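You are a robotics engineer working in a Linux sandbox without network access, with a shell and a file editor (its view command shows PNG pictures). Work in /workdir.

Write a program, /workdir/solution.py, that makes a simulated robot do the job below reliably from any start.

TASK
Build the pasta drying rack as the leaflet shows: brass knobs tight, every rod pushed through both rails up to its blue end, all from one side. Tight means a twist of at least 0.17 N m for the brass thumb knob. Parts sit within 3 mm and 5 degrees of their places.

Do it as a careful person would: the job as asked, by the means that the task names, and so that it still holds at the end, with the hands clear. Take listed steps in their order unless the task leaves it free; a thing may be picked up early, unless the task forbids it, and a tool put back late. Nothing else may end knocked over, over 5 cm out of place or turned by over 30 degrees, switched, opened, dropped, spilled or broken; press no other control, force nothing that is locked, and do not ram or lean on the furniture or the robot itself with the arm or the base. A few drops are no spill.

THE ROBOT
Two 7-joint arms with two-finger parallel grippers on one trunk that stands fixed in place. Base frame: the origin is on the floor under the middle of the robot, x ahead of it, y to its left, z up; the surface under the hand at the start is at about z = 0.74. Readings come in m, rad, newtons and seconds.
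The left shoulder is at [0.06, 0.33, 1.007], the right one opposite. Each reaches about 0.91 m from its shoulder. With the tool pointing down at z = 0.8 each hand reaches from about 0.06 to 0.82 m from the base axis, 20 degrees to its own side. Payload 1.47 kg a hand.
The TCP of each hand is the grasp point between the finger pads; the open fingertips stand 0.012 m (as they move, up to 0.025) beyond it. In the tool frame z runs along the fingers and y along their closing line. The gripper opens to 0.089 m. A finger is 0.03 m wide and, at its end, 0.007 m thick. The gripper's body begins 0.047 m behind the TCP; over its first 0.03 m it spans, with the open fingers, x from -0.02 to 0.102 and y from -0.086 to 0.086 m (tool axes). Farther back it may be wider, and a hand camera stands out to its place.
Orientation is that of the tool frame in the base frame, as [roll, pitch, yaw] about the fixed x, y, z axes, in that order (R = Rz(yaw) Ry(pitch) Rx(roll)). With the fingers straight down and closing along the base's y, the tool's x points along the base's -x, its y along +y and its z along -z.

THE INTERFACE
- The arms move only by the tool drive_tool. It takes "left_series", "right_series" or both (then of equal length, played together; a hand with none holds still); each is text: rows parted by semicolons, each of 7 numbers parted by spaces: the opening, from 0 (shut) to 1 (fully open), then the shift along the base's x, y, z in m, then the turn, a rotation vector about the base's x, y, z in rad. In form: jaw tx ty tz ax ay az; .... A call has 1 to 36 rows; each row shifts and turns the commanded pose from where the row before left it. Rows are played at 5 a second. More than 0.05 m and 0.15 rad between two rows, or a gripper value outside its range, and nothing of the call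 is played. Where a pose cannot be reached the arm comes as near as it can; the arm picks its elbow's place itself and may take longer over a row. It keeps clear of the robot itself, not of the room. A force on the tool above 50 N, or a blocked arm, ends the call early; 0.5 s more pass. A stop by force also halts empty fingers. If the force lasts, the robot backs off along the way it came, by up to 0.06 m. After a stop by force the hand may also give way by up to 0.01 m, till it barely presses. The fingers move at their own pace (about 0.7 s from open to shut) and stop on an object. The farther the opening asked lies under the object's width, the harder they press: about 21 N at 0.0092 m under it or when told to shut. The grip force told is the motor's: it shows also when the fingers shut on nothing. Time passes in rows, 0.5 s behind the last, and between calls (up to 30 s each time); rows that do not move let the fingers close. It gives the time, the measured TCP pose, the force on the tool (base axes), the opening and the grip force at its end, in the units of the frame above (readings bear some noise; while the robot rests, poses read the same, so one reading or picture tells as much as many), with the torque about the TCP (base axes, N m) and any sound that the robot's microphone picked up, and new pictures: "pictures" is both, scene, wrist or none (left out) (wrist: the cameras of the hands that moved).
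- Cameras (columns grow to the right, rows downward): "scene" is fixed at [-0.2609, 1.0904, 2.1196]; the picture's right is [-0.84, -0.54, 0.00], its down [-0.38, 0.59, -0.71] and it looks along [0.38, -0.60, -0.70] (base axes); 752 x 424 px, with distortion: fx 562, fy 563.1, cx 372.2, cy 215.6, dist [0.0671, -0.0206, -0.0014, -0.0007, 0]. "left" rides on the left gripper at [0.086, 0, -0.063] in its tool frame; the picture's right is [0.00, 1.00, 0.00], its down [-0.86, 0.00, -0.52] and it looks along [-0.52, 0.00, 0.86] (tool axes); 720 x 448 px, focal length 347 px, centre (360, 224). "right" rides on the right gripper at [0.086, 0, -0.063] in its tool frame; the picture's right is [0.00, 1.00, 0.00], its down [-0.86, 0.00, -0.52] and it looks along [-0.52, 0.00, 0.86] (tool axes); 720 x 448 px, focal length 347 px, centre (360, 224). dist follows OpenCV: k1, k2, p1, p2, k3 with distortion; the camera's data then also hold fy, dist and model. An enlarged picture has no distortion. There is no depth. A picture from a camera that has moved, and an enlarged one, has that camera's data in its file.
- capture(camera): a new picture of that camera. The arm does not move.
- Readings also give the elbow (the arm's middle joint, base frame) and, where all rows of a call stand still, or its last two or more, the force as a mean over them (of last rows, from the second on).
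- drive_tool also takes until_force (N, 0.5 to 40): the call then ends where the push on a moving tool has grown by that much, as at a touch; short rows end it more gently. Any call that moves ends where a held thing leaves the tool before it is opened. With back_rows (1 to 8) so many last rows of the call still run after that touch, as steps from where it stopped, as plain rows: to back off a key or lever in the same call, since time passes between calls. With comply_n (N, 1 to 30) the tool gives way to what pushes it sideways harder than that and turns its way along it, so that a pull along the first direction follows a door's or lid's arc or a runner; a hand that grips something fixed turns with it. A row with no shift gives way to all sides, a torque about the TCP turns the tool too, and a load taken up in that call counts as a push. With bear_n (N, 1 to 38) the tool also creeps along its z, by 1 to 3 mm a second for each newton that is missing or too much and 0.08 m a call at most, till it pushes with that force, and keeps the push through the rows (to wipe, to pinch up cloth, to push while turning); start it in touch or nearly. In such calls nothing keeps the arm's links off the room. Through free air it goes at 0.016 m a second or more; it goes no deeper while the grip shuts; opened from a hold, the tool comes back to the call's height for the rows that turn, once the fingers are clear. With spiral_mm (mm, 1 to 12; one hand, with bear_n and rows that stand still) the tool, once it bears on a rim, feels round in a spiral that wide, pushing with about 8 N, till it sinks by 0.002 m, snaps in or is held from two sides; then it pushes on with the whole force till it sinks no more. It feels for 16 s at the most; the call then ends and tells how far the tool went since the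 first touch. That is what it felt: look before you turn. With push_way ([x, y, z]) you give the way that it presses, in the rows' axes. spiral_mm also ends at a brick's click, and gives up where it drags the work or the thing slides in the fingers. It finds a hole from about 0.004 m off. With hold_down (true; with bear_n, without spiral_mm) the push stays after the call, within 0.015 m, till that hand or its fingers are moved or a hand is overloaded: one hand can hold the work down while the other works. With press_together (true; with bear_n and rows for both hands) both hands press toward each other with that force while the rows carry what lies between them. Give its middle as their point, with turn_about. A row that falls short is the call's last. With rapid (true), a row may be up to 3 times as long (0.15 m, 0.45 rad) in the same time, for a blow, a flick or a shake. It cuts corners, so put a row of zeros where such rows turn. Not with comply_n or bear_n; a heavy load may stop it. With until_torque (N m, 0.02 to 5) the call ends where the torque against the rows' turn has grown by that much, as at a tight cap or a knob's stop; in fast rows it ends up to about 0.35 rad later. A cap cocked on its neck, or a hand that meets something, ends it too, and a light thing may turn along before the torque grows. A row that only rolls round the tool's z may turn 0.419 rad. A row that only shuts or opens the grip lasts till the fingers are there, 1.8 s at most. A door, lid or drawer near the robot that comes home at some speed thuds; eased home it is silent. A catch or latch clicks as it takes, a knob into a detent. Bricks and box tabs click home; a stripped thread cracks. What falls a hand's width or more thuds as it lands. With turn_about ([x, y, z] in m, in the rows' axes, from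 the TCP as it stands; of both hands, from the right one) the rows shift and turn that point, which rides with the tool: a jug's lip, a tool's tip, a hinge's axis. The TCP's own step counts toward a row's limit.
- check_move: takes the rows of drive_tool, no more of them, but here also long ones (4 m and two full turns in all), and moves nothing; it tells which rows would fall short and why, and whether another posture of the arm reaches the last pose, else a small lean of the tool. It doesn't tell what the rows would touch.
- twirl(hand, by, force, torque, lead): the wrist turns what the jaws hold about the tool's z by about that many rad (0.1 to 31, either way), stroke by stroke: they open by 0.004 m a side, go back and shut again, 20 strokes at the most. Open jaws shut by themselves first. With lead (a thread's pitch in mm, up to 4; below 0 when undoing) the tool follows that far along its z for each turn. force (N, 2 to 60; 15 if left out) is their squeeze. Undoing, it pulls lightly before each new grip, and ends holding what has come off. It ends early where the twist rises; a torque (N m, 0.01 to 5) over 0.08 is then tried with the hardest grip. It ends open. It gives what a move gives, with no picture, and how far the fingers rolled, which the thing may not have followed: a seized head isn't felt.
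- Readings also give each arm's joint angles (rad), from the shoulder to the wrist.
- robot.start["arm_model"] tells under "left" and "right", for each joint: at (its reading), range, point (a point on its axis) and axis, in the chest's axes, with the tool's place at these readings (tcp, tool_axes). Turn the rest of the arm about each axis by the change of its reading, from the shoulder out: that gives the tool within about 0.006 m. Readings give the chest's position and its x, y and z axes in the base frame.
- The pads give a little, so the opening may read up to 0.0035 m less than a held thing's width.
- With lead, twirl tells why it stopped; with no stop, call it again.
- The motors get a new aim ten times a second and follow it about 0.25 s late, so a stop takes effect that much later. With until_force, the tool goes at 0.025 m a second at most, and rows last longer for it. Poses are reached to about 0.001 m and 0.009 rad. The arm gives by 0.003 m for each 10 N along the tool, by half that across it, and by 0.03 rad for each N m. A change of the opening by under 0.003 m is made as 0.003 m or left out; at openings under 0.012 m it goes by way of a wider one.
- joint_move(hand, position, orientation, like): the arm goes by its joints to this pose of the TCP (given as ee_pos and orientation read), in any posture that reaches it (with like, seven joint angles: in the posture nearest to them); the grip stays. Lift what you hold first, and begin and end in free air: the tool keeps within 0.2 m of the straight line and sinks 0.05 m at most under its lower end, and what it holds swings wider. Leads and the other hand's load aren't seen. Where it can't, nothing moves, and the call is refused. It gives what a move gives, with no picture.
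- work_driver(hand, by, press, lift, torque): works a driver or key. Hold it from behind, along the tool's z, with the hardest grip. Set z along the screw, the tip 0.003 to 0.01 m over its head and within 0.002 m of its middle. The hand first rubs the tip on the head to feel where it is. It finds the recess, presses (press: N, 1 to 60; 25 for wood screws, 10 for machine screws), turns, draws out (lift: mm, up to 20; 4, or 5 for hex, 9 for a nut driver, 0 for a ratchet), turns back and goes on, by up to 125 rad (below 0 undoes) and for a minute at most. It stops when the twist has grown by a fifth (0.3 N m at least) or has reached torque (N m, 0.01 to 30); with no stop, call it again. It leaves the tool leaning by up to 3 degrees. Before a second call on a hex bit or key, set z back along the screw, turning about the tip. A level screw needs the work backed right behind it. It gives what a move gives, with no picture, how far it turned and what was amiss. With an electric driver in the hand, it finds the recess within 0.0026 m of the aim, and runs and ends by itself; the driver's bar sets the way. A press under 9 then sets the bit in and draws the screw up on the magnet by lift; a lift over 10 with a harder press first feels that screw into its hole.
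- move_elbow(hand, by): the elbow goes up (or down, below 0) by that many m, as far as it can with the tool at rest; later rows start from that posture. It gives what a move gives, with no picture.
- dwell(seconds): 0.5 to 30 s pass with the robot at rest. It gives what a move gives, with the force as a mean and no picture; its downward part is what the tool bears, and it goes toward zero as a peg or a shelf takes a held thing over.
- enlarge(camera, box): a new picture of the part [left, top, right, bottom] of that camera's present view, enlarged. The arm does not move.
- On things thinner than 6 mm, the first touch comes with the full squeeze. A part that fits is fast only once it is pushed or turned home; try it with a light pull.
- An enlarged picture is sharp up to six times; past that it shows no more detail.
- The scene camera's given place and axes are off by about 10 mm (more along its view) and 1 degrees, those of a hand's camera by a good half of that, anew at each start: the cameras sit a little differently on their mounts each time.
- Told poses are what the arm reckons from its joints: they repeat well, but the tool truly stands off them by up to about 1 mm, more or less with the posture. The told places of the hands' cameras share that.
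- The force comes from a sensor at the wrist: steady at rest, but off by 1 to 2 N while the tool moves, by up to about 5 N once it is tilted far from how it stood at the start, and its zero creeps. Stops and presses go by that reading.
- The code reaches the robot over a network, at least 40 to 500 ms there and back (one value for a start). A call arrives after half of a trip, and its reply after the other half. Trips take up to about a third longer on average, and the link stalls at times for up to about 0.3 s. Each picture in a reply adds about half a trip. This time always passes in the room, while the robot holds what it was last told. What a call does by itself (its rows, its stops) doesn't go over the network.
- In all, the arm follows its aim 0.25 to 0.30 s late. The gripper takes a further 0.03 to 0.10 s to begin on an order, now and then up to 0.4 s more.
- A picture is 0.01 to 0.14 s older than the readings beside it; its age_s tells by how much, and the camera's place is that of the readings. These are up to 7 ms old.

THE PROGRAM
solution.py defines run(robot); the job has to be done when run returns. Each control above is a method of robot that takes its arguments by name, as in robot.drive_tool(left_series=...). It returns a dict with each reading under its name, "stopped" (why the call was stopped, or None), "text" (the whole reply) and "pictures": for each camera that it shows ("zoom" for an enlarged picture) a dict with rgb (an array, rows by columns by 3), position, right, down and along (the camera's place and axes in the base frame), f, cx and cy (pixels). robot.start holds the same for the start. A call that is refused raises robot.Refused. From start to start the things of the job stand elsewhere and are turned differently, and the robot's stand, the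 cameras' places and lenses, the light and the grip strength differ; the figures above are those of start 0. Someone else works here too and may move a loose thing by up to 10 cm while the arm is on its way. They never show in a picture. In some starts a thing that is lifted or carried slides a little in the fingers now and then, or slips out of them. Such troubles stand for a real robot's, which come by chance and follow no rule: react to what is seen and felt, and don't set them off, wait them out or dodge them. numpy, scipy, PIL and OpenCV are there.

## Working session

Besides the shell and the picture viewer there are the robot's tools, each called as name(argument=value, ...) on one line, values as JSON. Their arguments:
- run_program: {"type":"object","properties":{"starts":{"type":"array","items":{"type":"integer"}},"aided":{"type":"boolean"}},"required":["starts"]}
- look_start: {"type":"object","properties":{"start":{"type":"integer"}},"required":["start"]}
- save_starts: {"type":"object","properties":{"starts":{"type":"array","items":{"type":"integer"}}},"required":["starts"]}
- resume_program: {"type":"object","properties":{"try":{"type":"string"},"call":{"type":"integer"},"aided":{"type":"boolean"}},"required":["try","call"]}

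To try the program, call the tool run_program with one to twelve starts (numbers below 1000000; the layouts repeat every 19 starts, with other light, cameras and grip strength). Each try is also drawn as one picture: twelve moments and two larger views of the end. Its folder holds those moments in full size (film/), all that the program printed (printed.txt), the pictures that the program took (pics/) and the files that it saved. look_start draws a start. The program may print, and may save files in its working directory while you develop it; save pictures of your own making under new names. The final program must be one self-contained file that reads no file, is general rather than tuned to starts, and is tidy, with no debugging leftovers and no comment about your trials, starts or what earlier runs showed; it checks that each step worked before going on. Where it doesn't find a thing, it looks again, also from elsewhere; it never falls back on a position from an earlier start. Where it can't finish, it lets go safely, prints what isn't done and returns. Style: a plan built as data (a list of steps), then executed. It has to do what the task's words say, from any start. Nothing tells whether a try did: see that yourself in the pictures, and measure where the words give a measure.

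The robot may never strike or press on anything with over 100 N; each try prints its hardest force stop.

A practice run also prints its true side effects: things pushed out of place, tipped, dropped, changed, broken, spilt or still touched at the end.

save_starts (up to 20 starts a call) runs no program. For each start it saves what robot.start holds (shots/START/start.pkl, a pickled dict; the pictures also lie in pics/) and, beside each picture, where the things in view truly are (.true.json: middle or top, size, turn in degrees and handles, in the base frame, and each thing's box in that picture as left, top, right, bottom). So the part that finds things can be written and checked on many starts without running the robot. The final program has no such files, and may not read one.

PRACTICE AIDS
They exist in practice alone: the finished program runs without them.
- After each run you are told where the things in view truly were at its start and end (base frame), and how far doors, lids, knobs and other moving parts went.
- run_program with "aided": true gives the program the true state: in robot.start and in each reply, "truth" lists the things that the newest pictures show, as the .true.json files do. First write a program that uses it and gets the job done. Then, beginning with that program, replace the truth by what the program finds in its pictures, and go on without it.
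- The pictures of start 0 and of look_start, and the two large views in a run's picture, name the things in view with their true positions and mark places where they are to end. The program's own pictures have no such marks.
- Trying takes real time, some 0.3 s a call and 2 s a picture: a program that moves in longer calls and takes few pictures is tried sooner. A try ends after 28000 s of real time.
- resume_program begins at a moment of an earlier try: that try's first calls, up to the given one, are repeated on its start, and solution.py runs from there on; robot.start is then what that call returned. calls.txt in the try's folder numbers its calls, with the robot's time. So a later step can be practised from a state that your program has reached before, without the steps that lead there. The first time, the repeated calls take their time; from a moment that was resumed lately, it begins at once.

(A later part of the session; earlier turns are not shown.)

run_program(starts=[76,77,78,79,80,81,82,83,84,85,86,87], aided=true)

```text
start 76: the program ran to its end; ended at 1602 s after 550 calls; force stops 0; side effects: pasta rod6 is still touched; picture: runs/018_start76/film.png
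truly, at the start (base frame, m): pasta rack base middle [0.504, -0.007, 0.754], turned -104.0 degrees; rack leg middle [0.408, 0.395, 0.836], turned -90.0 degrees; rack leg middle [0.468, 0.395, 0.836], turned -90.0 degrees; rack leg middle [0.528, 0.395, 0.836], turned -90.0 degrees; rack leg middle [0.588, 0.395, 0.836], turned -90.0 degrees; rack rail middle [0.487, 0.182, 0.753], turned -87.0 degrees; rack rail middle [0.532, 0.248, 0.753], turned -87.0 degrees; drying rod middle [0.344, -0.287, 0.759], turned 180.0 degrees; drying rod middle [0.386, -0.287, 0.759], turned 180.0 degrees; drying rod middle [0.426, -0.287, 0.759], turned 0.0 degrees; drying rod middle [0.47, -0.287, 0.759], turned 180.0 degrees; drying rod middle [0.51, -0.287, 0.759], turned 0.0 degrees; drying rod middle [0.554, -0.287, 0.759], turned 180.0 degrees; drying rod middle [0.596, -0.287, 0.759], turned 180.0 degrees; brass thumb knob middle [0.416, 0.459, 0.747], turned -19.0 degrees; brass thumb knob middle [0.348, 0.365, 0.747], turned -41.0 degrees
truly, at the end (base frame, m): pasta rack base middle [0.504, -0.007, 0.754], turned -104.0 degrees; rack leg middle [0.608, -0.12, 0.84], turned -106.0 degrees; rack leg middle [0.649, 0.044, 0.84], turned -106.0 degrees; rack leg middle [0.36, -0.057, 0.84], turned -106.0 degrees; rack leg middle [0.401, 0.106, 0.84], turned -107.0 degrees; rack rail middle [0.484, -0.088, 0.906], turned -104.0 degrees; rack rail middle [0.525, 0.075, 0.906], turned -104.0 degrees; drying rod middle [0.599, -0.026, 0.905], turned 166.0 degrees; drying rod middle [0.568, -0.018, 0.905], turned -14.0 degrees; drying rod middle [0.537, -0.01, 0.906], turned -14.0 degrees; drying rod middle [0.506, -0.003, 0.906], turned 166.0 degrees; drying rod middle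 [0.474, 0.005, 0.906], turned -14.0 degrees; drying rod middle [0.443, 0.013, 0.906], turned 167.0 degrees; drying rod middle [0.337, -0.202, 0.907], turned -19.0 degrees; brass thumb knob middle [0.609, -0.119, 0.926], turned -112.0 degrees; brass thumb knob middle [0.36, -0.056, 0.926], turned 28.0 degrees

start 77: the program ran to its end; ended at 1539 s after 568 calls; force stops 0; side effects: none; picture: runs/018_start77/film.png
truly, at the start (base frame, m): pasta rack base middle [0.437, -0.077, 0.754], turned -84.0 degrees; rack leg middle [0.408, 0.345, 0.836], turned -90.0 degrees; rack leg middle [0.468, 0.345, 0.836], turned -90.0 degrees; rack leg middle [0.528, 0.345, 0.836], turned -90.0 degrees; rack leg middle [0.588, 0.345, 0.836], turned -90.0 degrees; rack rail middle [0.446, 0.11, 0.753], turned -92.0 degrees; rack rail middle [0.422, 0.171, 0.753], turned -81.0 degrees; drying rod middle [0.344, -0.337, 0.759], turned 180.0 degrees; drying rod middle [0.386, -0.337, 0.759], turned 180.0 degrees; drying rod middle [0.426, -0.337, 0.759], turned 0.0 degrees; drying rod middle [0.47, -0.337, 0.759], turned 180.0 degrees; drying rod middle [0.51, -0.337, 0.759], turned 0.0 degrees; drying rod middle [0.554, -0.337, 0.759], turned 180.0 degrees; drying rod middle [0.596, -0.337, 0.759], turned 180.0 degrees; brass thumb knob middle [0.595, 0.442, 0.747], turned 177.0 degrees; brass thumb knob middle [0.378, 0.265, 0.747], turned 23.0 degrees
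truly, at the end (base frame, m): pasta rack base middle [0.437, -0.077, 0.754], turned -84.0 degrees; rack leg middle [0.573, -0.148, 0.84], turned -175.0 degrees; rack leg middle [0.555, 0.021, 0.84], turned -86.0 degrees; rack leg middle [0.319, -0.176, 0.84], turned -176.0 degrees; rack leg middle [0.3, -0.007, 0.84], turned -176.0 degrees; rack rail middle [0.428, 0.007, 0.906], turned -84.0 degrees; rack rail middle [0.447, -0.162, 0.906], turned -84.0 degrees; drying rod middle [0.532, -0.064, 0.905], turned -174.0 degrees; drying rod middle [0.501, -0.067, 0.905], turned -174.0 degrees; drying rod middle [0.469, -0.071, 0.905], turned 6.0 degrees; drying rod middle [0.437, -0.074, 0.905], turned -174.0 degrees; drying rod middle [0.405, -0.078, 0.905], turned 6.0 degrees; drying rod middle [0.373, -0.081, 0.905], turned -174.0 degrees; drying rod middle [0.342, -0.085, 0.905], turned 6.0 degrees; brass thumb knob middle [0.319, -0.176, 0.926], turned 134.0 degrees; brass thumb knob middle [0.555, 0.021, 0.926], turned 114.0 degrees

start 78: the program ran to its end; ended at 1602 s after 518 calls; force stops 0; side effects: pasta rod2 is still touched; picture: runs/018_start78/film.png
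truly, at the start (base frame, m): pasta rack base middle [0.532, -0.046, 0.754], turned -83.0 degrees; rack leg middle [0.508, 0.345, 0.836], turned -90.0 degrees; rack leg middle [0.568, 0.345, 0.836], turned -90.0 degrees; rack leg middle [0.628, 0.345, 0.836], turned -90.0 degrees; rack leg middle [0.688, 0.345, 0.836], turned -90.0 degrees; rack rail middle [0.593, 0.136, 0.753], turned -81.0 degrees; rack rail middle [0.539, 0.213, 0.753], turned -95.0 degrees; drying rod middle [0.444, -0.337, 0.759], turned 180.0 degrees; drying rod middle [0.486, -0.337, 0.759], turned 180.0 degrees; drying rod middle [0.526, -0.337, 0.759], turned 0.0 degrees; drying rod middle [0.57, -0.337, 0.759], turned 180.0 degrees; drying rod middle [0.61, -0.337, 0.759], turned 0.0 degrees; drying rod middle [0.654, -0.337, 0.759], turned 180.0 degrees; drying rod middle [0.696, -0.337, 0.759], turned 180.0 degrees; brass thumb knob middle [0.431, 0.319, 0.747], turned -153.0 degrees; brass thumb knob middle [0.806, 0.309, 0.747], turned -89.0 degrees
truly, at the end (base frame, m): pasta rack base middle [0.532, -0.046, 0.754], turned -83.0 degrees; rack leg middle [0.669, -0.114, 0.84], turned -86.0 degrees; rack leg middle [0.65, 0.054, 0.84], turned -86.0 degrees; rack leg middle [0.414, -0.144, 0.84], turned -175.0 degrees; rack leg middle [0.395, 0.024, 0.84], turned -176.0 degrees; rack rail middle [0.522, 0.038, 0.906], turned -83.0 degrees; rack rail middle [0.542, -0.129, 0.906], turned -83.0 degrees; drying rod middle [0.627, -0.032, 0.905], turned 6.0 degrees; drying rod middle [0.595, -0.035, 0.905], turned -173.0 degrees; drying rod middle [0.566, -0.061, 0.906], turned 6.0 degrees; drying rod middle [0.57, -0.337, 0.759], turned 180.0 degrees; drying rod middle [0.61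, -0.337, 0.759], turned 0.0 degrees; drying rod middle [0.654, -0.337, 0.759], turned 180.0 degrees; drying rod middle [0.696, -0.337, 0.759], turned 180.0 degrees; brass thumb knob middle [0.65, 0.054, 0.926], turned -180.0 degrees; brass thumb knob middle [0.669, -0.113, 0.926], turned 117.0 degrees

start 79: the program ran to its end; ended at 1540 s after 553 calls; force stops 0; side effects: none; picture: runs/018_start79/film.png
truly, at the start (base frame, m): pasta rack base middle [0.569, 0.012, 0.754], turned -92.0 degrees; rack leg middle [0.508, 0.445, 0.836], turned -90.0 degrees; rack leg middle [0.568, 0.445, 0.836], turned -90.0 degrees; rack leg middle [0.628, 0.445, 0.836], turned -90.0 degrees; rack leg middle [0.688, 0.445, 0.836], turned -90.0 degrees; rack rail middle [0.386, 0.021, 0.753], turned 179.0 degrees; rack rail middle [0.533, 0.318, 0.753], turned -89.0 degrees; drying rod middle [0.444, -0.237, 0.759], turned 180.0 degrees; drying rod middle [0.486, -0.237, 0.759], turned 180.0 degrees; drying rod middle [0.526, -0.237, 0.759], turned 0.0 degrees; drying rod middle [0.57, -0.237, 0.759], turned 180.0 degrees; drying rod middle [0.61, -0.237, 0.759], turned 0.0 degrees; drying rod middle [0.654, -0.237, 0.759], turned 180.0 degrees; drying rod middle [0.696, -0.237, 0.759], turned 180.0 degrees; brass thumb knob middle [0.711, 0.346, 0.747], turned 137.0 degrees; brass thumb knob middle [0.531, 0.367, 0.747], turned 70.0 degrees
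truly, at the end (base frame, m): pasta rack base middle [0.569, 0.012, 0.754], turned -92.0 degrees; rack leg middle [0.439, -0.069, 0.84], turned 176.0 degrees; rack leg middle [0.444, 0.101, 0.84], turned -94.0 degrees; rack rail middle [0.572, 0.097, 0.906], turned -92.0 degrees; rack rail middle [0.567, -0.073, 0.906], turned -92.0 degrees; drying rod middle [0.634, 0.014, 0.905], turned -2.0 degrees; drying rod middle [0.602, 0.015, 0.905], turned -2.0 degrees; drying rod middle [0.57, 0.015, 0.905], turned 178.0 degrees; drying rod middle [0.538, 0.016, 0.905], turned -2.0 degrees; drying rod middle [0.506, 0.017, 0.905], turned 178.0 degrees; drying rod middle [0.474, 0.018, 0.905], turned -2.0 degrees; brass thumb knob middle [0.444, 0.101, 0.926], turned 119.0 degrees; brass thumb knob middle [0.439, -0.069, 0.926], turned 180.0 degrees

start 80: the program ran to its end; ended at 840 s after 331 calls; force stops 0; side effects: none; picture: runs/018_start80/film.png
truly, at the start (base frame, m): pasta rack base middle [0.599, 0.02, 0.754], turned -95.0 degrees; rack leg middle [0.508, 0.395, 0.836], turned -90.0 degrees; rack leg middle [0.568, 0.395, 0.836], turned -90.0 degrees; rack leg middle [0.628, 0.395, 0.836], turned -90.0 degrees; rack leg middle [0.688, 0.395, 0.836], turned -90.0 degrees; rack rail middle [0.563, 0.187, 0.753], turned -90.0 degrees; rack rail middle [0.649, 0.273, 0.753], turned -89.0 degrees; drying rod middle [0.444, -0.287, 0.759], turned 180.0 degrees; drying rod middle [0.486, -0.287, 0.759], turned 180.0 degrees; drying rod middle [0.526, -0.287, 0.759], turned 0.0 degrees; drying rod middle [0.57, -0.287, 0.759], turned 180.0 degrees; drying rod middle [0.61, -0.287, 0.759], turned 0.0 degrees; drying rod middle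 [0.654, -0.287, 0.759], turned 180.0 degrees; drying rod middle [0.696, -0.287, 0.759], turned 180.0 degrees; brass thumb knob middle [0.542, 0.34, 0.747], turned -50.0 degrees; brass thumb knob middle [0.534, 0.502, 0.747], turned -139.0 degrees
truly, at the end (base frame, m): pasta rack base middle [0.557, 0.022, 0.754], turned -94.0 degrees; rack leg middle [0.678, -0.073, 0.84], turned -96.0 degrees; rack leg middle [0.691, 0.097, 0.84], turned -94.0 degrees; rack leg middle [0.423, -0.053, 0.84], turned -94.0 degrees; rack rail middle [0.55, -0.063, 0.906], turned -94.0 degrees; rack rail middle [0.564, 0.107, 0.906], turned -94.0 degrees; drying rod middle [0.444, -0.287, 0.759], turned 180.0 degrees; drying rod middle [0.486, -0.287, 0.759], turned 180.0 degrees; drying rod middle [0.526, -0.287, 0.759], turned 0.0 degrees; drying rod middle [0.57, -0.287, 0.759], turned 180.0 degrees; drying rod middle [0.61, -0.287, 0.759], turned 0.0 degrees; drying rod middle [0.654, -0.287, 0.759], turned 180.0 degrees; drying rod middle [0.696, -0.287, 0.759], turned 180.0 degrees; brass thumb knob middle [0.542, 0.34, 0.747], turned -50.0 degrees; brass thumb knob middle [0.534, 0.502, 0.747], turned -139.0 degrees; brass thumb knob middle [0.679, -0.073, 0.926], turned 140.0 degrees

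start 81: the program ran to its end; ended at 1131 s after 415 calls; force stops 0; side effects: none; picture: runs/018_start81/film.png
truly, at the start (base frame, m): pasta rack base middle [0.508, -0.057, 0.754], turned -93.0 degrees; rack leg middle [0.408, 0.345, 0.836], turned -90.0 degrees; rack leg middle [0.468, 0.345, 0.836], turned -90.0 degrees; rack leg middle [0.528, 0.345, 0.836], turned -90.0 degrees; rack leg middle [0.588, 0.345, 0.836], turned -90.0 degrees; rack rail middle [0.483, 0.116, 0.753], turned -93.0 degrees; rack rail middle [0.507, 0.17, 0.753], turned -86.0 degrees; drying rod middle [0.344, -0.337, 0.759], turned 180.0 degrees; drying rod middle [0.386, -0.337, 0.759], turned 180.0 degrees; drying rod middle [0.426, -0.337, 0.759], turned 0.0 degrees; drying rod middle [0.47, -0.337, 0.759], turned 180.0 degrees; drying rod middle [0.51, -0.337, 0.759], turned 0.0 degrees; drying rod middle [0.554, -0.337, 0.759], turned 180.0 degrees; drying rod middle [0.596, -0.337, 0.759], turned 180.0 degrees; brass thumb knob middle [0.453, 0.418, 0.747], turned 9.0 degrees; brass thumb knob middle [0.288, 0.379, 0.747], turned 109.0 degrees
truly, at the end (base frame, m): pasta rack base middle [0.508, -0.057, 0.754], turned -93.0 degrees; rack leg middle [0.641, 0.021, 0.84], turned -93.0 degrees; rack leg middle [0.376, -0.135, 0.84], turned 177.0 degrees; rack leg middle [0.632, -0.149, 0.84], turned -96.0 degrees; rack leg middle [0.385, 0.035, 0.84], turned -93.0 degrees; rack rail middle [0.513, 0.029, 0.906], turned -93.0 degrees; rack rail middle [0.504, -0.143, 0.906], turned -93.0 degrees; drying rod middle [0.344, -0.337, 0.759], turned 180.0 degrees; drying rod middle [0.386, -0.337, 0.759], turned 180.0 degrees; drying rod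 middle [0.426, -0.337, 0.759], turned 0.0 degrees; drying rod middle [0.47, -0.337, 0.759], turned 180.0 degrees; drying rod middle [0.51, -0.337, 0.759], turned 0.0 degrees; drying rod middle [0.554, -0.337, 0.759], turned 180.0 degrees; drying rod middle [0.596, -0.337, 0.759], turned 180.0 degrees; brass thumb knob middle [0.632, -0.149, 0.926], turned -51.0 degrees; brass thumb knob middle [0.288, 0.379, 0.747], turned 109.0 degrees

start 82: the program ran to its end; ended at 1602 s after 637 calls; force stops 0; side effects: none; picture: runs/018_start82/film.png
truly, at the start (base frame, m): pasta rack base middle [0.496, 0.035, 0.754], turned -83.0 degrees; rack leg middle [0.458, 0.445, 0.836], turned -90.0 degrees; rack leg middle [0.518, 0.445, 0.836], turned -90.0 degrees; rack leg middle [0.578, 0.445, 0.836], turned -90.0 degrees; rack leg middle [0.638, 0.445, 0.836], turned -90.0 degrees; rack rail middle [0.55, 0.254, 0.753], turned -88.0 degrees; rack rail middle [0.523, 0.295, 0.753], turned -90.0 degrees; drying rod middle [0.394, -0.237, 0.759], turned 180.0 degrees; drying rod middle [0.436, -0.237, 0.759], turned 180.0 degrees; drying rod middle [0.476, -0.237, 0.759], turned 0.0 degrees; drying rod middle [0.52, -0.237, 0.759], turned 180.0 degrees; drying rod middle [0.56, -0.237, 0.759], turned 0.0 degrees; drying rod middle [0.604, -0.237, 0.759], turned 180.0 degrees; drying rod middle [0.646, -0.237, 0.759], turned 180.0 degrees; brass thumb knob middle [0.341, 0.321, 0.747], turned -36.0 degrees; brass thumb knob middle [0.792, 0.291, 0.747], turned 1.0 degrees
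truly, at the end (base frame, m): pasta rack base middle [0.496, 0.035, 0.754], turned -83.0 degrees; rack leg middle [0.634, -0.033, 0.84], turned -85.0 degrees; rack leg middle [0.613, 0.135, 0.84], turned -85.0 degrees; rack leg middle [0.379, -0.064, 0.84], turned 95.0 degrees; rack leg middle [0.359, 0.104, 0.84], turned -176.0 degrees; rack rail middle [0.486, 0.119, 0.906], turned -83.0 degrees; rack rail middle [0.507, -0.049, 0.906], turned -83.0 degrees; drying rod middle [0.591, 0.05, 0.905], turned -173.0 degrees; drying rod middle [0.528, 0.043, 0.905], turned 7.0 degrees; drying rod middle [0.496, 0.039, 0.905], turned -173.0 degrees; drying rod middle [0.464, 0.035, 0.905], turned 7.0 degrees; drying rod middle [0.432, 0.032, 0.905], turned 7.0 degrees; drying rod middle [0.401, 0.028, 0.905], turned 7.0 degrees; brass thumb knob middle [0.379, -0.064, 0.926], turned -65.0 degrees; brass thumb knob middle [0.359, 0.104, 0.926], turned -31.0 degrees; brass thumb knob middle [0.613, 0.135, 0.926], turned -87.0 degrees

start 83: the program ran to its end; ended at 844 s after 353 calls; force stops 0; side effects: none; picture: runs/018_start83/film.png
truly, at the start (base frame, m): pasta rack base middle [0.534, 0.036, 0.754], turned -95.0 degrees; rack leg middle [0.508, 0.395, 0.836], turned -90.0 degrees; rack leg middle [0.568, 0.395, 0.836], turned -90.0 degrees; rack leg middle [0.628, 0.395, 0.836], turned -90.0 degrees; rack leg middle [0.688, 0.395, 0.836], turned -90.0 degrees; rack rail middle [0.568, 0.195, 0.753], turned -87.0 degrees; rack rail middle [0.576, 0.236, 0.753], turned -91.0 degrees; drying rod middle [0.444, -0.287, 0.759], turned 180.0 degrees; drying rod middle [0.486, -0.287, 0.759], turned 180.0 degrees; drying rod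 middle [0.526, -0.287, 0.759], turned 0.0 degrees; drying rod middle [0.57, -0.287, 0.759], turned 180.0 degrees; drying rod middle [0.61, -0.287, 0.759], turned 0.0 degrees; drying rod middle [0.654, -0.287, 0.759], turned 180.0 degrees; drying rod middle [0.696, -0.287, 0.759], turned 180.0 degrees; brass thumb knob middle [0.448, 0.388, 0.747], turned 110.0 degrees; brass thumb knob middle [0.565, 0.445, 0.747], turned -101.0 degrees
truly, at the end (base frame, m): pasta rack base middle [0.534, 0.036, 0.754], turned -95.0 degrees; rack leg middle [0.653, -0.061, 0.84], turned -96.0 degrees; rack leg middle [0.667, 0.108, 0.84], turned -95.0 degrees; rack leg middle [0.41, 0.13, 0.841], turned -95.0 degrees; rack rail middle [0.526, -0.049, 0.906], turned -95.0 degrees; rack rail middle [0.533, 0.113, 0.926], turned -96.0 degrees; drying rod middle [0.444, -0.287, 0.759], turned 180.0 degrees; drying rod middle [0.486, -0.287, 0.759], turned 180.0 degrees; drying rod middle [0.526, -0.287, 0.759], turned 0.0 degrees; drying rod middle [0.57, -0.287, 0.759], turned 180.0 degrees; drying rod middle [0.61, -0.287, 0.759], turned 0.0 degrees; drying rod middle [0.654, -0.287, 0.759], turned 180.0 degrees; drying rod middle [0.696, -0.287, 0.759], turned 180.0 degrees; brass thumb knob middle [0.448, 0.388, 0.747], turned 110.0 degrees; brass thumb knob middle [0.565, 0.445, 0.747], turned -101.0 degrees; brass thumb knob middle [0.499, 0.321, 0.747], turned -4.0 degrees

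start 84: the program ran to its end; ended at 1351 s after 525 calls; force stops 0; side effects: none; picture: runs/018_start84/film.png
truly, at the start (base frame, m): pasta rack base middle [0.627, -0.106, 0.754], turned -97.0 degrees; rack leg middle [0.558, 0.295, 0.836], turned -90.0 degrees; rack leg middle [0.618, 0.295, 0.836], turned -90.0 degrees; rack leg middle [0.678, 0.295, 0.836], turned -90.0 degrees; rack leg middle [0.738, 0.295, 0.836], turned -90.0 degrees; rack rail middle [0.562, 0.066, 0.753], turned -95.0 degrees; rack rail middle [0.572, 0.172, 0.753], turned -72.0 degrees; drying rod middle [0.494, -0.387, 0.759], turned 180.0 degrees; drying rod middle [0.536, -0.387, 0.759], turned 180.0 degrees; drying rod middle [0.576, -0.387, 0.759], turned 0.0 degrees; drying rod middle [0.62, -0.387, 0.759], turned 180.0 degrees; drying rod middle [0.66, -0.387, 0.759], turned 0.0 degrees; drying rod middle [0.704, -0.387, 0.759], turned 180.0 degrees; drying rod middle [0.746, -0.387, 0.759], turned 180.0 degrees; brass thumb knob middle [0.851, 0.277, 0.747], turned -64.0 degrees; brass thumb knob middle [0.448, 0.319, 0.747], turned -94.0 degrees
truly, at the end (base frame, m): pasta rack base middle [0.52, -0.104, 0.754], turned -98.0 degrees; rack leg middle [0.635, -0.204, 0.84], turned -99.0 degrees; rack leg middle [0.658, -0.037, 0.84], turned -99.0 degrees; rack leg middle [0.382, -0.171, 0.84], turned 81.0 degrees; rack leg middle [0.404, -0.003, 0.84], turned -100.0 degrees; rack rail middle [0.509, -0.186, 0.906], turned -97.0 degrees; rack rail middle [0.531, -0.02, 0.906], turned -97.0 degrees; drying rod middle [0.615, -0.114, 0.906], turned 173.0 degrees; drying rod middle [0.584, -0.107, 0.906], turned 173.0 degrees; drying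 rod middle [0.552, -0.103, 0.906], turned -8.0 degrees; drying rod middle [0.52, -0.099, 0.906], turned 173.0 degrees; drying rod middle [0.489, -0.095, 0.906], turned -8.0 degrees; drying rod middle [0.457, -0.09, 0.906], turned -8.0 degrees; drying rod middle [0.425, -0.086, 0.906], turned 173.0 degrees; brass thumb knob middle [0.404, -0.004, 0.926], turned -104.0 degrees; brass thumb knob middle [0.658, -0.037, 0.926], turned -136.0 degrees

start 85: the program ran to its end; ended at 1180 s after 444 calls; force stops 0; side effects: pasta knob0 on the floor; picture: runs/018_start85/film.png
truly, at the start (base frame, m): pasta rack base middle [0.531, -0.054, 0.754], turned -75.0 degrees; rack leg middle [0.458, 0.345, 0.836], turned -90.0 degrees; rack leg middle [0.518, 0.345, 0.836], turned -90.0 degrees; rack leg middle [0.578, 0.345, 0.836], turned -90.0 degrees; rack leg middle [0.638, 0.345, 0.836], turned -90.0 degrees; rack rail middle [0.592, 0.138, 0.753], turned -97.0 degrees; rack rail middle [0.56, 0.213, 0.753], turned -81.0 degrees; drying rod middle [0.394, -0.337, 0.759], turned 180.0 degrees; drying rod middle [0.436, -0.337, 0.759], turned 180.0 degrees; drying rod middle [0.476, -0.337, 0.759], turned 0.0 degrees; drying rod middle [0.52, -0.337, 0.759], turned 180.0 degrees; drying rod middle [0.56, -0.337, 0.759], turned 0.0 degrees; drying rod middle [0.604, -0.337, 0.759], turned 180.0 degrees; drying rod middle [0.646, -0.337, 0.759], turned 180.0 degrees; brass thumb knob middle [0.347, 0.427, 0.747], turned 60.0 degrees; brass thumb knob middle [0.487, 0.286, 0.747], turned -10.0 degrees
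truly, at the end (base frame, m): pasta rack base middle [0.531, -0.054, 0.754], turned -75.0 degrees; rack leg middle [0.677, -0.102, 0.84], turned -167.0 degrees; rack leg middle [0.632, 0.062, 0.84], turned -77.0 degrees; rack leg middle [0.43, -0.17, 0.84], turned -167.0 degrees; rack leg middle [0.385, -0.006, 0.84], turned -164.0 degrees; rack rail middle [0.509, 0.027, 0.906], turned -74.0 degrees; rack rail middle [0.553, -0.137, 0.906], turned -75.0 degrees; drying rod middle [0.394, -0.337, 0.759], turned 180.0 degrees; drying rod middle [0.436, -0.337, 0.759], turned 180.0 degrees; drying rod middle [0.476, -0.337, 0.759], turned 0.0 degrees; drying rod middle [0.52, -0.337, 0.759], turned 180.0 degrees; drying rod middle [0.56, -0.337, 0.759], turned 0.0 degrees; drying rod middle [0.604, -0.337, 0.759], turned 180.0 degrees; drying rod middle [0.646, -0.337, 0.759], turned 180.0 degrees; brass thumb knob middle [-0.107, 0.254, 0.007], turned -2.0 degrees; brass thumb knob middle [0.677, -0.102, 0.926], turned -41.0 degrees

start 86: the program ran to its end; ended at 1601 s after 552 calls; force stops 0; side effects: none; picture: runs/018_start86/film.png
truly, at the start (base frame, m): pasta rack base middle [0.574, -0.033, 0.754], turned -96.0 degrees; rack leg middle [0.508, 0.345, 0.836], turned -90.0 degrees; rack leg middle [0.568, 0.345, 0.836], turned -90.0 degrees; rack leg middle [0.628, 0.345, 0.836], turned -90.0 degrees; rack leg middle [0.688, 0.345, 0.836], turned -90.0 degrees; rack rail middle [0.589, 0.141, 0.753], turned -82.0 degrees; rack rail middle [0.627, 0.226, 0.753], turned -82.0 degrees; drying rod middle [0.444, -0.337, 0.759], turned 180.0 degrees; drying rod middle [0.486, -0.337, 0.759], turned 180.0 degrees; drying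 rod middle [0.526, -0.337, 0.759], turned 0.0 degrees; drying rod middle [0.57, -0.337, 0.759], turned 180.0 degrees; drying rod middle [0.61, -0.337, 0.759], turned 0.0 degrees; drying rod middle [0.654, -0.337, 0.759], turned 180.0 degrees; drying rod middle [0.696, -0.337, 0.759], turned 180.0 degrees; brass thumb knob middle [0.424, 0.274, 0.747], turned 82.0 degrees; brass thumb knob middle [0.463, 0.418, 0.747], turned 147.0 degrees
truly, at the end (base frame, m): pasta rack base middle [0.522, -0.032, 0.754], turned -96.0 degrees; rack leg middle [0.641, -0.13, 0.84], turned -98.0 degrees; rack leg middle [0.658, 0.04, 0.84], turned -8.0 degrees; rack leg middle [0.386, -0.104, 0.84], turned 172.0 degrees; rack leg middle [0.403, 0.065, 0.84], turned -98.0 degrees; rack rail middle [0.514, -0.117, 0.906], turned -96.0 degrees; rack rail middle [0.53, 0.052, 0.906], turned -96.0 degrees; drying rod middle [0.618, -0.039, 0.905], turned 175.0 degrees; drying rod middle [0.586, -0.036, 0.905], turned 174.0 degrees; drying rod middle [0.554, -0.032, 0.905], turned -6.0 degrees; drying rod middle [0.522, -0.029, 0.905], turned 174.0 degrees; drying rod middle [0.491, -0.026, 0.905], turned -6.0 degrees; drying rod middle [0.459, -0.022, 0.905], turned -6.0 degrees; drying rod middle [0.427, -0.019, 0.905], turned -6.0 degrees; brass thumb knob middle [0.658, 0.04, 0.926], turned 59.0 degrees; brass thumb knob middle [0.641, -0.13, 0.926], turned 74.0 degrees

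start 87: the program ran to its end; ended at 1600 s after 594 calls; force stops 0; side effects: pasta leg0 is still touched; picture: runs/018_start87/film.png
truly, at the start (base frame, m): pasta rack base middle [0.604, -0.03, 0.754], turned -97.0 degrees; rack leg middle [0.558, 0.395, 0.836], turned -90.0 degrees; rack leg middle [0.618, 0.395, 0.836], turned -90.0 degrees; rack leg middle [0.678, 0.395, 0.836], turned -90.0 degrees; rack leg middle [0.738, 0.395, 0.836], turned -90.0 degrees; rack rail middle [0.563, 0.146, 0.753], turned -91.0 degrees; rack rail middle [0.599, 0.228, 0.753], turned -77.0 degrees; drying rod middle [0.494, -0.287, 0.759], turned 180.0 degrees; drying rod middle [0.536, -0.287, 0.759], turned 180.0 degrees; drying rod middle [0.576, -0.287, 0.759], turned 0.0 degrees; drying rod middle [0.62, -0.287, 0.759], turned 180.0 degrees; drying rod middle [0.66, -0.287, 0.759], turned 0.0 degrees; drying rod middle [0.704, -0.287, 0.759], turned 180.0 degrees; drying rod middle [0.746, -0.287, 0.759], turned 180.0 degrees; brass thumb knob middle [0.59, 0.343, 0.747], turned 80.0 degrees; brass thumb knob middle [0.781, 0.33, 0.747], turned 103.0 degrees
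truly, at the end (base frame, m): pasta rack base middle [0.519, -0.031, 0.754], turned -97.0 degrees; rack leg middle [0.659, 0.041, 0.898], turned -97.0 degrees; rack leg middle [0.679, 0.391, 0.842], turned -91.0 degrees; rack leg middle [0.712, 0.396, 0.848], turned -88.0 degrees; rack leg middle [0.745, 0.395, 0.837], turned -90.0 degrees; rack rail middle [0.563, 0.146, 0.753], turned -91.0 degrees; rack rail middle [0.599, 0.228, 0.753], turned -77.0 degrees; drying rod middle [0.494, -0.287, 0.759], turned 180.0 degrees; drying rod middle [0.536, -0.287, 0.759], turned 180.0 degrees; drying rod middle [0.576, -0.287, 0.759], turned 0.0 degrees; drying rod middle [0.62, -0.287, 0.759], turned 180.0 degrees; drying rod middle [0.66, -0.287, 0.759], turned 0.0 degrees; drying rod middle [0.704, -0.287, 0.759], turned 180.0 degrees; drying rod middle [0.746, -0.287, 0.759], turned 180.0 degrees; brass thumb knob middle [0.59, 0.343, 0.747], turned 80.0 degrees; brass thumb knob middle [0.781, 0.33, 0.747], turned 103.0 degrees
```

```bash
cd /workdir; for d in runs/018_*; do echo "#### $d"; grep -h "PRINT\|DROP\|END\|examine\|surveyed\|STUCK\|SPIRAL\|Error\|STOPOVER" $d/out.txt | cut -c1-175; done
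```

```text
#### runs/018_start76
   DROP at [0.467 0.395 0.929] row 3 of 4
PRINT Trouble in mount: forced
   examine leg 5 [ 0.573 -0.658  0.777] c 94 0.27 [ 0.562 -0.682  0.749] axes [-1.    0.    0.01] true -
   examine leg 4 [ 0.67  -0.682  0.749] c 103 0.25 [ 0.678 -0.689  0.749] axes [-1.  0.  0.] true -
   examine leg 3 [ 0.64  -0.655  0.777] c 112 0.26 [ 0.612 -0.688  0.749] axes [-1. -0. -0.] true -
   examine leg 3 [ 0.701 -0.439  0.826] c 121 0.47 [ 0.732 -0.458  0.821] axes [-0.2   0.01  0.98] true -
   examine leg 1 [0.467 0.398 0.826] c 154 0.91 [0.467 0.396 0.827] axes [-0.  0.  1.] true [ 1.1 -1.  -0. ] tilt 0
   surveyed t 416.3 missing [0, 0, 0, 0] strays [('leg', array([0.467, 0.396, 0.827]))]
   DROP at [0.347 0.366 0.951] row 3 of 13
PRINT Trouble in mount: forced
   examine knob 26 [0.434 0.161 0.749] c 344 0.90 [0.433 0.157 0.745] axes [-0. -0. -1.] true -
   surveyed t 955.1 missing [0, 0, 0, 0] strays [('knob', array([0.433, 0.157, 0.745]))]
   hold left [0.433 0.157 0.745] grasp 12 lean [-45.  -0.] [-45.   0.] roll -67 91 stretch 0.3 0.4 STOPOVER [500.  293.7 756.   69.3  69.3 -69.3]
   hold left [0.433 0.157 0.745] grasp 12 lean [-45.  -0.] [-45.   0.] roll -67 91 stretch 0.3 0.4 STOPOVER [500.  293.7 756.   69.3  69.3 -69.3]
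   examine knob 26 [0.5   0.299 0.749] c 362 0.88 [0.499 0.319 0.749] axes [-0. -0.  1.] true [ 1.6 -0.1  0.1] tilt 0
    if s.time > TIME_LIMIT: raise SystemError('time limit')
SystemError: time limit
END t 1601.2 calls 550
#### runs/018_start77
   DROP at [0.428 0.008 0.993] row 8 of 10
PRINT Trouble in mount: forced
   surveyed t 323.4 missing [0, 0, 0, 0] strays []
   DROP at [0.379 0.265 0.8  ] row 2 of 4
PRINT Trouble in mount: forced
   examine knob 26 [0.374 0.248 0.749] c 221 0.73 [0.373 0.249 0.752] axes [-1. -0.  0.] true [-1.7 -0.4 -0.8] tilt 90
   surveyed t 569.9 missing [0, 0, 0, 0] strays [('knob', array([0.373, 0.249, 0.752]))]
   SPIRAL [ 2.8  3.2 -5.2] 8.6 s stopped: stopped in row 2 (left hand): it sank and bears again, or is held from two sides; the commanded pose is now the measured one [ 0.  -0
   STUCK
PRINT Trouble in mount: the rod does not go home
   surveyed t 1259.3 missing [0, 0, 0, 0] strays []
   STUCK
PRINT Trouble in mount: the rod sticks
   surveyed t 1344.7 missing [0, 0, 0, 0] strays []
PRINT The rack is built.
END t 1538.5 calls 568
#### runs/018_start78
   DROP at [0.592 0.133 0.993] row 3 of 10
PRINT Trouble in mount: forced
   examine rail 3 [0.596 0.116 0.749] c 152 0.82 [0.597 0.116 0.749] axes [0.   1.   0.01] true [1.8 2.5 0.2] tilt 90
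   surveyed t 405.4 missing [0, 0, 0, 0] strays [('rail', array([0.597, 0.116, 0.749]))]
   DROP at [0.804 0.306 0.995] row 4 of 20
PRINT Trouble in mount: forced
   examine knob 78 [0.806 0.302 0.749] c 289 0.90 [0.806 0.303 0.749] axes [-0. -0.  1.] true [0.5 3.  0. ] tilt 0
   surveyed t 854.9 missing [0, 0, 0, 0] strays [('knob', array([0.806, 0.303, 0.749]))]
PRINT Trouble in mount: the rod sits badly in the fingers
   examine rod 4 [ 0.449 -0.336  0.759] c 423 0.77 [ 0.45  -0.334  0.762] axes [ 0.03 -0.17  0.99] true [ 0.2 -0.9 -1.1] tilt 92
   surveyed t 1326.4 missing [0, 0, 0, 0] strays [('rod', array([ 0.45 , -0.334,  0.762]))]
PRINT Trouble in mount: the rod sits badly in the fingers
   examine rod 4 [ 0.527 -0.333  0.759] c 508 0.70 [ 0.528 -0.331  0.759] axes [ 0. -0.  1.] true [-0.6  0.9 -0.1] tilt 90
   surveyed t 1566.9 missing [0, 0, 0, 0] strays [('rod', array([ 0.528, -0.331,  0.759]))]
    if s.time > TIME_LIMIT: raise SystemError('time limit')
SystemError: time limit
END t 1601.3 calls 518
#### runs/018_start79
PRINT Trouble in mount: the knob is not where it was
   examine knob 78 [0.518 0.278 0.749] c 162 0.85 [0.519 0.278 0.748] axes [0. 0. 1.] true [0.8 1.2 0.2] tilt 0
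   surveyed t 378.6 missing [0, 0, 0, 0] strays [('knob', array([0.519, 0.278, 0.748]))]
PRINT Trouble in tighten: the right hand can't reach its aim
   surveyed t 498.7 missing [0, 0, 0, 0] strays []
   DROP at [0.571 0.497 0.991] row 3 of 20
PRINT Trouble in mount: forced
   examine knob 52 [0.593 0.473 0.749] c 310 0.76 [0.593 0.472 0.752] axes [-1. -0. -0.] true -
   surveyed t 846.0 missing [0, 0, 0, 0] strays [('knob', array([0.593, 0.472, 0.752]))]
   DROP at [ 0.519 -0.336  0.982] row 6 of 13
PRINT Trouble in mount: forced
   examine rod 4 [ 0.459 -0.211  0.775] c 429 0.79 [ 0.457 -0.214  0.764] axes [0.02 0.29 0.96] true [ 1.3  1.1 -0.4] tilt 92
   surveyed t 1233.6 missing [0, 0, 0, 0] strays [('rod', array([ 0.457, -0.214,  0.764]))]
PRINT The rack is built.
END t 1540.1 calls 553
#### runs/018_start80
PRINT Trouble in tighten: the knob is not tight on the rail
   surveyed t 454.8 missing [0, 0, 0, 0] strays []
PRINT Trouble in tighten: the knob is not tight on the rail
   surveyed t 532.6 missing [0, 0, 0, 0] strays []
PRINT Trouble in tighten: the right hand can't reach its aim
   surveyed t 612.0 missing [0, 0, 0, 0] strays []
PRINT Trouble in tighten: the knob is not tight on the rail
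   surveyed t 719.3 missing [0, 0, 0, 0] strays []
PRINT Trouble in tighten: the knob is not tight on the rail
   surveyed t 794.0 missing [0, 0, 0, 0] strays []
PRINT Trouble in tighten: the knob is not tight on the rail
PRINT Not done: tighten knob (1, -1), knob (1, 1), tighten knob (1, 1), knob (-1, -1), tighten knob (-1, -1), knob (-1, 1), tighten knob (-1, 1), rod 3, rod 2, rod 1, rod 0, r
END t 839.6 calls 331
#### runs/018_start81
   DROP at [0.41  0.051 0.949] row 9 of 17
PRINT Trouble in mount: forced
   examine leg 2 [0.36  0.072 0.749] c 113 0.88 [0.343 0.068 0.747] axes [-1.   -0.01 -0.  ] true [ 1.9 -1.3  1.6] tilt 90
   surveyed t 272.6 missing [0, 0, 0, 0] strays [('leg', array([0.343, 0.068, 0.747]))]
   DROP at [0.623 0.275 0.91 ] row 5 of 12
PRINT Trouble in mount: forced
   examine knob 52 [0.569 0.314 0.749] c 254 0.89 [0.569 0.315 0.747] axes [ 0.01 -0.01  1.  ] true -
   surveyed t 649.1 missing [0, 0, 0, 0] strays [('knob', array([0.569, 0.315, 0.747]))]
PRINT Trouble in mount: the fingers met something beside the knob
   examine knob 52 [0.569 0.314 0.749] c 292 0.92 [0.569 0.315 0.747] axes [-0.    0.01  1.  ] true -
   surveyed t 749.2 missing [0, 0, 0, 0] strays [('knob', array([0.569, 0.315, 0.747]))]
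PRINT Trouble in mount: the fingers met something beside the knob
   examine knob 52 [0.569 0.317 0.749] c 331 0.92 [0.569 0.315 0.747] axes [-0.01  0.01  1.  ] true -
   surveyed t 864.5 missing [0, 0, 0, 0] strays [('knob', array([0.569, 0.315, 0.747]))]
PRINT Trouble in mount: the fingers met something beside the knob
   examine knob 52 [0.569 0.314 0.749] c 371 0.92 [0.569 0.315 0.747] axes [0.   0.01 1.  ] true -
   surveyed t 976.2 missing [0, 0, 0, 0] strays [('knob', array([0.569, 0.315, 0.747]))]
PRINT Trouble in mount: the fingers met something beside the knob
   examine knob 78 [0.569 0.314 0.749] c 409 0.91 [0.569 0.315 0.747] axes [0.   0.01 1.  ] true -
   surveyed t 1086.5 missing [0, 0, 0, 0] strays [('knob', array([0.569, 0.315, 0.747]))]
PRINT Trouble in mount: the fingers met something beside the knob
PRINT Not done: knob (1, 1), tighten knob (1, 1), knob (-1, -1), tighten knob (-1, -1), knob (-1, 1), tighten knob (-1, 1), rod 3, rod 2, rod 1, rod 0, rod -1, rod -2, rod -3,
END t 1130.9 calls 415
#### runs/018_start82
PRINT Trouble in mount: the leg sits badly in the fingers
   examine leg 2 [ 0.681 -0.637  0.749] c 114 0.22 [ 0.684 -0.638  0.749] axes [-1.    0.    0.01] true -
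   examine leg 4 [0.363 0.004 0.777] c 124 0.27 [0.362 0.021 0.777] axes [-1.   -0.    0.01] true -
   examine leg 2 [0.357 0.049 0.777] c 133 0.23 [0.342 0.04  0.777] axes [-1.  0.  0.] true -
   examine leg 1 [0.635 0.137 0.854] c 142 0.34 [0.625 0.132 0.854] axes [0. 0. 1.] true [-12.4   3.8 -24. ] tilt 0
   examine leg 2 [0.534 0.453 0.777] c 175 0.82 [0.53  0.452 0.773] axes [-1.    0.01  0.01] true [-0.3  0.1  0.2] tilt 90
   surveyed t 384.2 missing [0, 0, 0, 0] strays [('leg', array([0.53 , 0.452, 0.773]))]
   hold left [0.53  0.452 0.773] grasp 14 lean [  6. -30.] [ 15. -26.] roll -4 -1 stretch 0.31 0.34 STOPOVER [554.1 624.3 753.  -23.5  87.8  23.5]
   hold left [0.53  0.452 0.773] grasp 14 lean [  6. -30.] [ 15. -26.] roll -4 -1 stretch 0.31 0.34 STOPOVER [554.1 624.3 753.  -23.5  87.8  23.5]
PRINT Trouble in mount: the part slipped out of the fingers
   examine leg 3 [0.507 0.554 0.749] c 216 0.83 [0.505 0.552 0.749] axes [-1. -0.  0.] true [-0.2  0.   0.3] tilt 90
   surveyed t 483.8 missing [0, 0, 0, 0] strays [('leg', array([0.505, 0.552, 0.749]))]
   DROP at [0.499 0.274 0.949] row 6 of 14
PRINT Trouble in mount: forced
   examine leg 2 [0.459 0.217 0.749] c 272 0.84 [0.445 0.213 0.749] axes [-1. -0. -0.] true [-0.5  0.4  0.2] tilt 90
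   surveyed t 625.0 missing [0, 0, 0, 0] strays [('leg', array([0.445, 0.213, 0.749]))]
   DROP at [0.791 0.292 0.815] row 3 of 4
PRINT Trouble in mount: forced
   examine knob 52 [0.782 0.29  0.777] c 475 0.87 [0.793 0.291 0.749] axes [0. 0. 1.] true [-0.   0.1 -0.1] tilt 0
   surveyed t 1179.8 missing [0, 0, 0, 0] strays [('knob', array([0.793, 0.291, 0.749]))]
PRINT The rack is built.
END t 1601.9 calls 637
#### runs/018_start83
PRINT Trouble in mount: the leg sits badly in the fingers
   examine leg 2 [0.689 0.407 0.826] c 131 0.94 [0.688 0.398 0.826] axes [0. 0. 1.] true [-0.2 -3.   0. ] tilt 0
   surveyed t 284.6 missing [0, 0, 0, 0] strays [('leg', array([0.688, 0.398, 0.826]))]
   DROP at [0.541 0.122 0.992] row 8 of 10
PRINT Trouble in mount: forced
   examine rail 5 [0.566 0.155 0.753] c 204 0.71 [0.566 0.137 0.754] axes [0.   0.05 1.  ] true -
   surveyed t 452.6 missing [0, 0, 0, 0] strays [('rail', array([0.566, 0.137, 0.754]))]
PRINT Trouble in mount: no rail lies within reach
   examine rail 3 [0.545 0.158 0.753] c 239 0.75 [0.55  0.139 0.754] axes [0.   0.04 1.  ] true -
   surveyed t 542.4 missing [0, 0, 0, 0] strays [('rail', array([0.55 , 0.139, 0.754]))]
PRINT Trouble in mount: no rail lies within reach
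   examine rail 1 [0.548 0.161 0.753] c 275 0.78 [0.546 0.139 0.754] axes [-0.    0.03  1.  ] true -
   surveyed t 634.3 missing [0, 0, 0, 0] strays [('rail', array([0.546, 0.139, 0.754]))]
PRINT Trouble in mount: no rail lies within reach
   examine rail 5 [0.539 0.158 0.753] c 313 0.79 [0.538 0.14  0.754] axes [0.   0.04 1.  ] true -
   surveyed t 734.0 missing [0, 0, 0, 0] strays [('rail', array([0.538, 0.14 , 0.754]))]
PRINT Trouble in mount: no rail lies within reach
   examine rail 4 [0.545 0.158 0.753] c 349 0.86 [0.55  0.134 0.758] axes [ 0.    1.   -0.04] true -
   surveyed t 827.0 missing [0, 0, 0, 0] strays [('rail', array([0.55 , 0.134, 0.758]))]
PRINT Trouble in mount: no rail lies within reach
PRINT Not done: rail 1, knob (1, -1), tighten knob (1, -1), knob (1, 1), tighten knob (1, 1), knob (-1, -1), tighten knob (-1, -1), knob (-1, 1), tighten knob (-1, 1), rod 3, 
END t 843.8 calls 353
#### runs/018_start84
   DROP at [0.585 0.152 0.949] row 5 of 17
PRINT Trouble in mount: forced
   examine leg 5 [0.639 0.085 0.777] c 123 0.87 [0.642 0.087 0.769] axes [-0.96 -0.06  0.29] true [ 1.4 -0.5 -0.1] tilt 73
   surveyed t 287.6 missing [0, 0, 0, 0] strays [('leg', array([0.642, 0.087, 0.769]))]
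   hold left [0.642 0.087 0.769] grasp 15 lean [-67.  -4.] [ 43. -25.] roll -60 48 stretch 0.51 0.41 STOPOVER [654.3 500.1 753.  -46.7  80.9  46.7]
   hold left [0.642 0.087 0.769] grasp 15 lean [-67.  -4.] [ 43. -25.] roll -60 48 stretch 0.51 0.41 STOPOVER [654.3 500.1 753.  -46.7  80.9  46.7]
   DROP at [0.495 0.356 0.805] row 2 of 4
PRINT Trouble in mount: forced
   examine knob 52 [0.5   0.356 0.749] c 230 0.87 [0.5   0.358 0.748] axes [0. 0. 1.] true [-51.7 -38.7   0.2] tilt 0
   surveyed t 526.7 missing [0, 0, 0, 0] strays [('knob', array([0.5  , 0.358, 0.748]))]
PRINT The rack is built.
END t 1350.8 calls 525
#### runs/018_start85
   DROP at [0.561 0.213 0.805] row 2 of 4
PRINT Trouble in mount: forced
   examine rail 5 [0.56  0.2   0.753] c 136 0.81 [0.562 0.201 0.753] axes [-0.    0.01  1.  ] true [-1.3  1.3  0.2] tilt 0
   surveyed t 310.0 missing [0, 0, 0, 0] strays [('rail', array([0.562, 0.201, 0.753]))]
   SPIRAL [-0.8 -0.8 -2.2] 17.5 s stopped: None [ 0.9 -1.6  7.6] ["left joints allow a turn about the tool's z of: [4.014, -3.142]", 'the left tool went since the first touch:
   SPIRAL [ 1.6  2.5 -5.5] 7.2 s stopped: stopped in row 2 (left hand): it sank and bears again, or is held from two sides; the commanded pose is now the measured one [-0.2 -0
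   DROP at [0.348 0.426 0.992] row 3 of 20
PRINT Trouble in mount: forced
   surveyed t 804.2 missing [0, 0, 0, 1] strays []
   SPIRAL [-0.1 -2.5 -6.4] 4.3 s stopped: stopped in row 2 (left hand): it sank and bears again, or is held from two sides; the commanded pose is now the measured one [-1.2 -0
PRINT Trouble in mount: no knob is to be found
   surveyed t 1058.6 missing [0, 0, 0, 1] strays []
PRINT Trouble in mount: no knob is to be found
   surveyed t 1174.1 missing [0, 0, 0, 1] strays []
PRINT Trouble in mount: no knob is to be found
PRINT Not done: knob (-1, 1), tighten knob (-1, 1), rod 3, rod 2, rod 1, rod 0, rod -1, rod -2, rod -3, check the rods
END t 1180.4 calls 444
#### runs/018_start86
   DROP at [0.595 0.258 0.949] row 3 of 11
PRINT Trouble in mount: forced
   examine leg 4 [0.584 0.202 0.777] c 113 0.85 [0.585 0.202 0.774] axes [-1.   -0.01  0.  ] true [-1.8 -0.1  0.5] tilt 90
   surveyed t 302.8 missing [0, 0, 0, 0] strays [('leg', array([0.585, 0.202, 0.774]))]
   DROP at [0.62  0.416 0.947] row 2 of 16
PRINT Trouble in mount: forced
   examine knob 78 [0.593 0.497 0.749] c 344 0.91 [0.595 0.498 0.745] axes [-0.  0. -1.] true -
   surveyed t 995.0 missing [0, 0, 0, 0] strays [('knob', array([0.595, 0.498, 0.745]))]
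   hold left [0.595 0.498 0.745] grasp 15 lean [ 33. -56.] [13. 22.] roll 13 -22 stretch 0.34 0.49 STOPOVER [ 492.4  274.7  756.  -110.4   29.6  110.4]
   examine knob 26 [0.497 0.272 0.749] c 362 0.91 [0.513 0.264 0.749] axes [ 0. -0.  1.] true -
    if s.time > TIME_LIMIT: raise SystemError('time limit')
SystemError: time limit
END t 1600.8 calls 552
#### runs/018_start87
PRINT Trouble in mount: the leg sits badly in the fingers
   examine leg 4 [ 0.658 -0.685  0.749] c 120 0.27 [ 0.655 -0.694  0.749] axes [-1.  0.  0.] true -
   examine leg 1 [0.686 0.401 0.826] c 131 0.91 [0.683 0.393 0.826] axes [-0.08 -0.    1.  ] true [1.6 2.2 1. ] tilt 5
   examine leg 4 [0.39  0.036 0.777] c 140 0.33 [0.366 0.036 0.759] axes [-1.    0.07 -0.04] true -
   examine leg 4 [ 0.742 -0.685  0.749] c 150 0.23 [ 0.743 -0.683  0.749] axes [-1. -0.  0.] true -
   examine leg 1 [ 0.62  -0.13   0.854] c 159 0.86 [ 0.638 -0.131  0.833] axes [ 0. -0.  1.] true [-1.9 -0.1 -2. ] tilt 0
   surveyed t 402.6 missing [0, 0, 0, 0] strays [('leg', array([0.683, 0.393, 0.826])), ('leg', array([ 0.638, -0.131,  0.833]))]
   SPIRAL [ 3.3  0.1 -6.8] 4.8 s stopped: stopped in row 2 (left hand): it sank and bears again, or is held from two sides; the commanded pose is now the measured one [ 0.5  0
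   SPIRAL [-3.2 -3.  -2. ] 17.5 s stopped: None [5.6 3.2 7. ] ["left joints allow a turn about the tool's z of: [4.014, -3.142]", 'the left tool went since the first touch: [-
PRINT Trouble in mount: the leg sits badly in the fingers
   examine leg 6 [ 0.806 -0.358  0.826] c 220 0.50 [ 0.824 -0.351  0.741] axes [-1.    0.02 -0.02] true -
   examine leg 2 [ 0.94  -0.366  0.749] c 229 0.55 [ 0.959 -0.359  0.747] axes [-1.    0.02 -0.09] true -
   examine leg 1 [ 0.617 -0.124  0.854] c 238 0.89 [ 0.638 -0.131  0.832] axes [ 0.01 -0.    1.  ] true [-2.2  0.1 -2. ] tilt 0
   examine leg 3 [ 0.663 -0.006  0.777] c 247 0.31 [ 0.668 -0.001  0.762] axes [-1.   -0.07 -0.02] true -
   examine leg 1 [ 0.655 -0.053  0.777] c 256 0.37 [ 0.664 -0.05   0.772] axes [-0.99  0.08  0.09] true [-27.4 -72.1  66.7] tilt 0
   examine leg 6 [ 0.612 -0.684  0.749] c 290 0.28 [ 0.642 -0.687  0.738] axes [-1.    0.04  0.02] true -
   examine leg 4 [ 0.678 -0.679  0.749] c 299 0.48 [ 0.686 -0.686  0.737] axes [-1.    0.06  0.02] true -
   examine leg 5 [ 0.803 -0.355  0.826] c 308 0.34 [ 0.836 -0.357  0.826] axes [0.01 0.   1.  ] true -
   examine leg 2 [ 0.657 -0.039  0.777] c 317 0.38 [ 0.664 -0.059  0.778] axes [-1.    0.07  0.03] true [-26.8 -63.   61.9] tilt 0
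   surveyed t 839.0 missing [0, 3, 0, 0] strays []
PRINT Trouble in mount: no leg is to be found
   examine leg 1 [0.74  0.398 0.826] c 352 0.81 [0.743 0.393 0.826] axes [-0.08  0.    1.  ] true [1.6 1.7 2. ] tilt 5
   examine leg 3 [ 0.678 -0.682  0.749] c 365 0.36 [ 0.674 -0.687  0.737] axes [-1.   0.1 -0. ] true -
   examine leg 1 [ 0.631 -0.686  0.749] c 377 0.19 [ 0.644 -0.682  0.749] axes [-1.   -0.    0.01] true -
   examine leg 3 [0.39  0.039 0.777] c 387 0.33 [0.374 0.025 0.775] axes [-0.98  0.19  0.06] true -
   examine leg 1 [ 0.385 -0.002  0.777] c 397 0.18 [0.387 0.    0.777] axes [-1.  0.  0.] true -
   examine leg 3 [ 0.613 -0.682  0.749] c 429 0.49 [ 0.603 -0.686  0.735] axes [-0.98 -0.19 -0.01] true -
   examine leg 2 [ 0.678 -0.682  0.749] c 438 0.28 [ 0.671 -0.683  0.749] axes [-1. -0.  0.] true -
   examine leg 3 [ 0.824 -0.361  0.826] c 447 0.38 [ 0.815 -0.368  0.841] axes [-0.1  -0.14  0.99] true -
   examine leg 1 [ 0.559 -0.678  0.749] c 456 0.25 [ 0.565 -0.674  0.735] axes [-0.99  0.11  0.11] true -
   surveyed t 1210.8 missing [0, 3, 0, 0] strays []
PRINT Trouble in mount: no leg is to be found
   examine leg 4 [ 0.612 -0.684  0.749] c 492 0.19 [ 0.6   -0.69   0.749] axes [-1. -0. -0.] true -
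   examine leg 5 [ 0.672 -0.679  0.749] c 501 0.30 [ 0.663 -0.683  0.749] axes [-1.    0.    0.01] true -
   examine leg 1 [ 0.706 -0.655  0.777] c 510 0.22 [ 0.702 -0.677  0.761] axes [-1.   -0.04 -0.04] true -
   examine leg 4 [ 0.803 -0.358  0.854] c 519 0.34 [ 0.836 -0.358  0.826] axes [0.01 0.   1.  ] true -
   examine leg 4 [ 0.612 -0.684  0.749] c 551 0.26 [ 0.618 -0.684  0.762] axes [-0.99 -0.17  0.  ] true -
   examine leg 2 [ 0.672 -0.682  0.749] c 560 0.33 [ 0.664 -0.689  0.741] axes [-1.    0.05  0.  ] true -
   examine leg 2 [ 0.742 -0.682  0.749] c 569 0.24 [ 0.728 -0.683  0.749] axes [-1.    0.01 -0.02] true -
   examine leg 1 [ 0.623 -0.109  0.854] c 578 0.71 [ 0.638 -0.129  0.832] axes [-0.    0.02  1.  ] true [-1.7 -1.8 -1.6] tilt 0
   examine leg 3 [ 0.806 -0.358  0.826] c 587 0.33 [ 0.837 -0.358  0.827] axes [ 0. -0.  1.] true -
   surveyed t 1573.8 missing [0, 2, 0, 0] strays [('leg', array([ 0.638, -0.129,  0.832]))]
    if s.time > TIME_LIMIT: raise SystemError('time limit')
SystemError: time limit
END t 1600.1 calls 594
```

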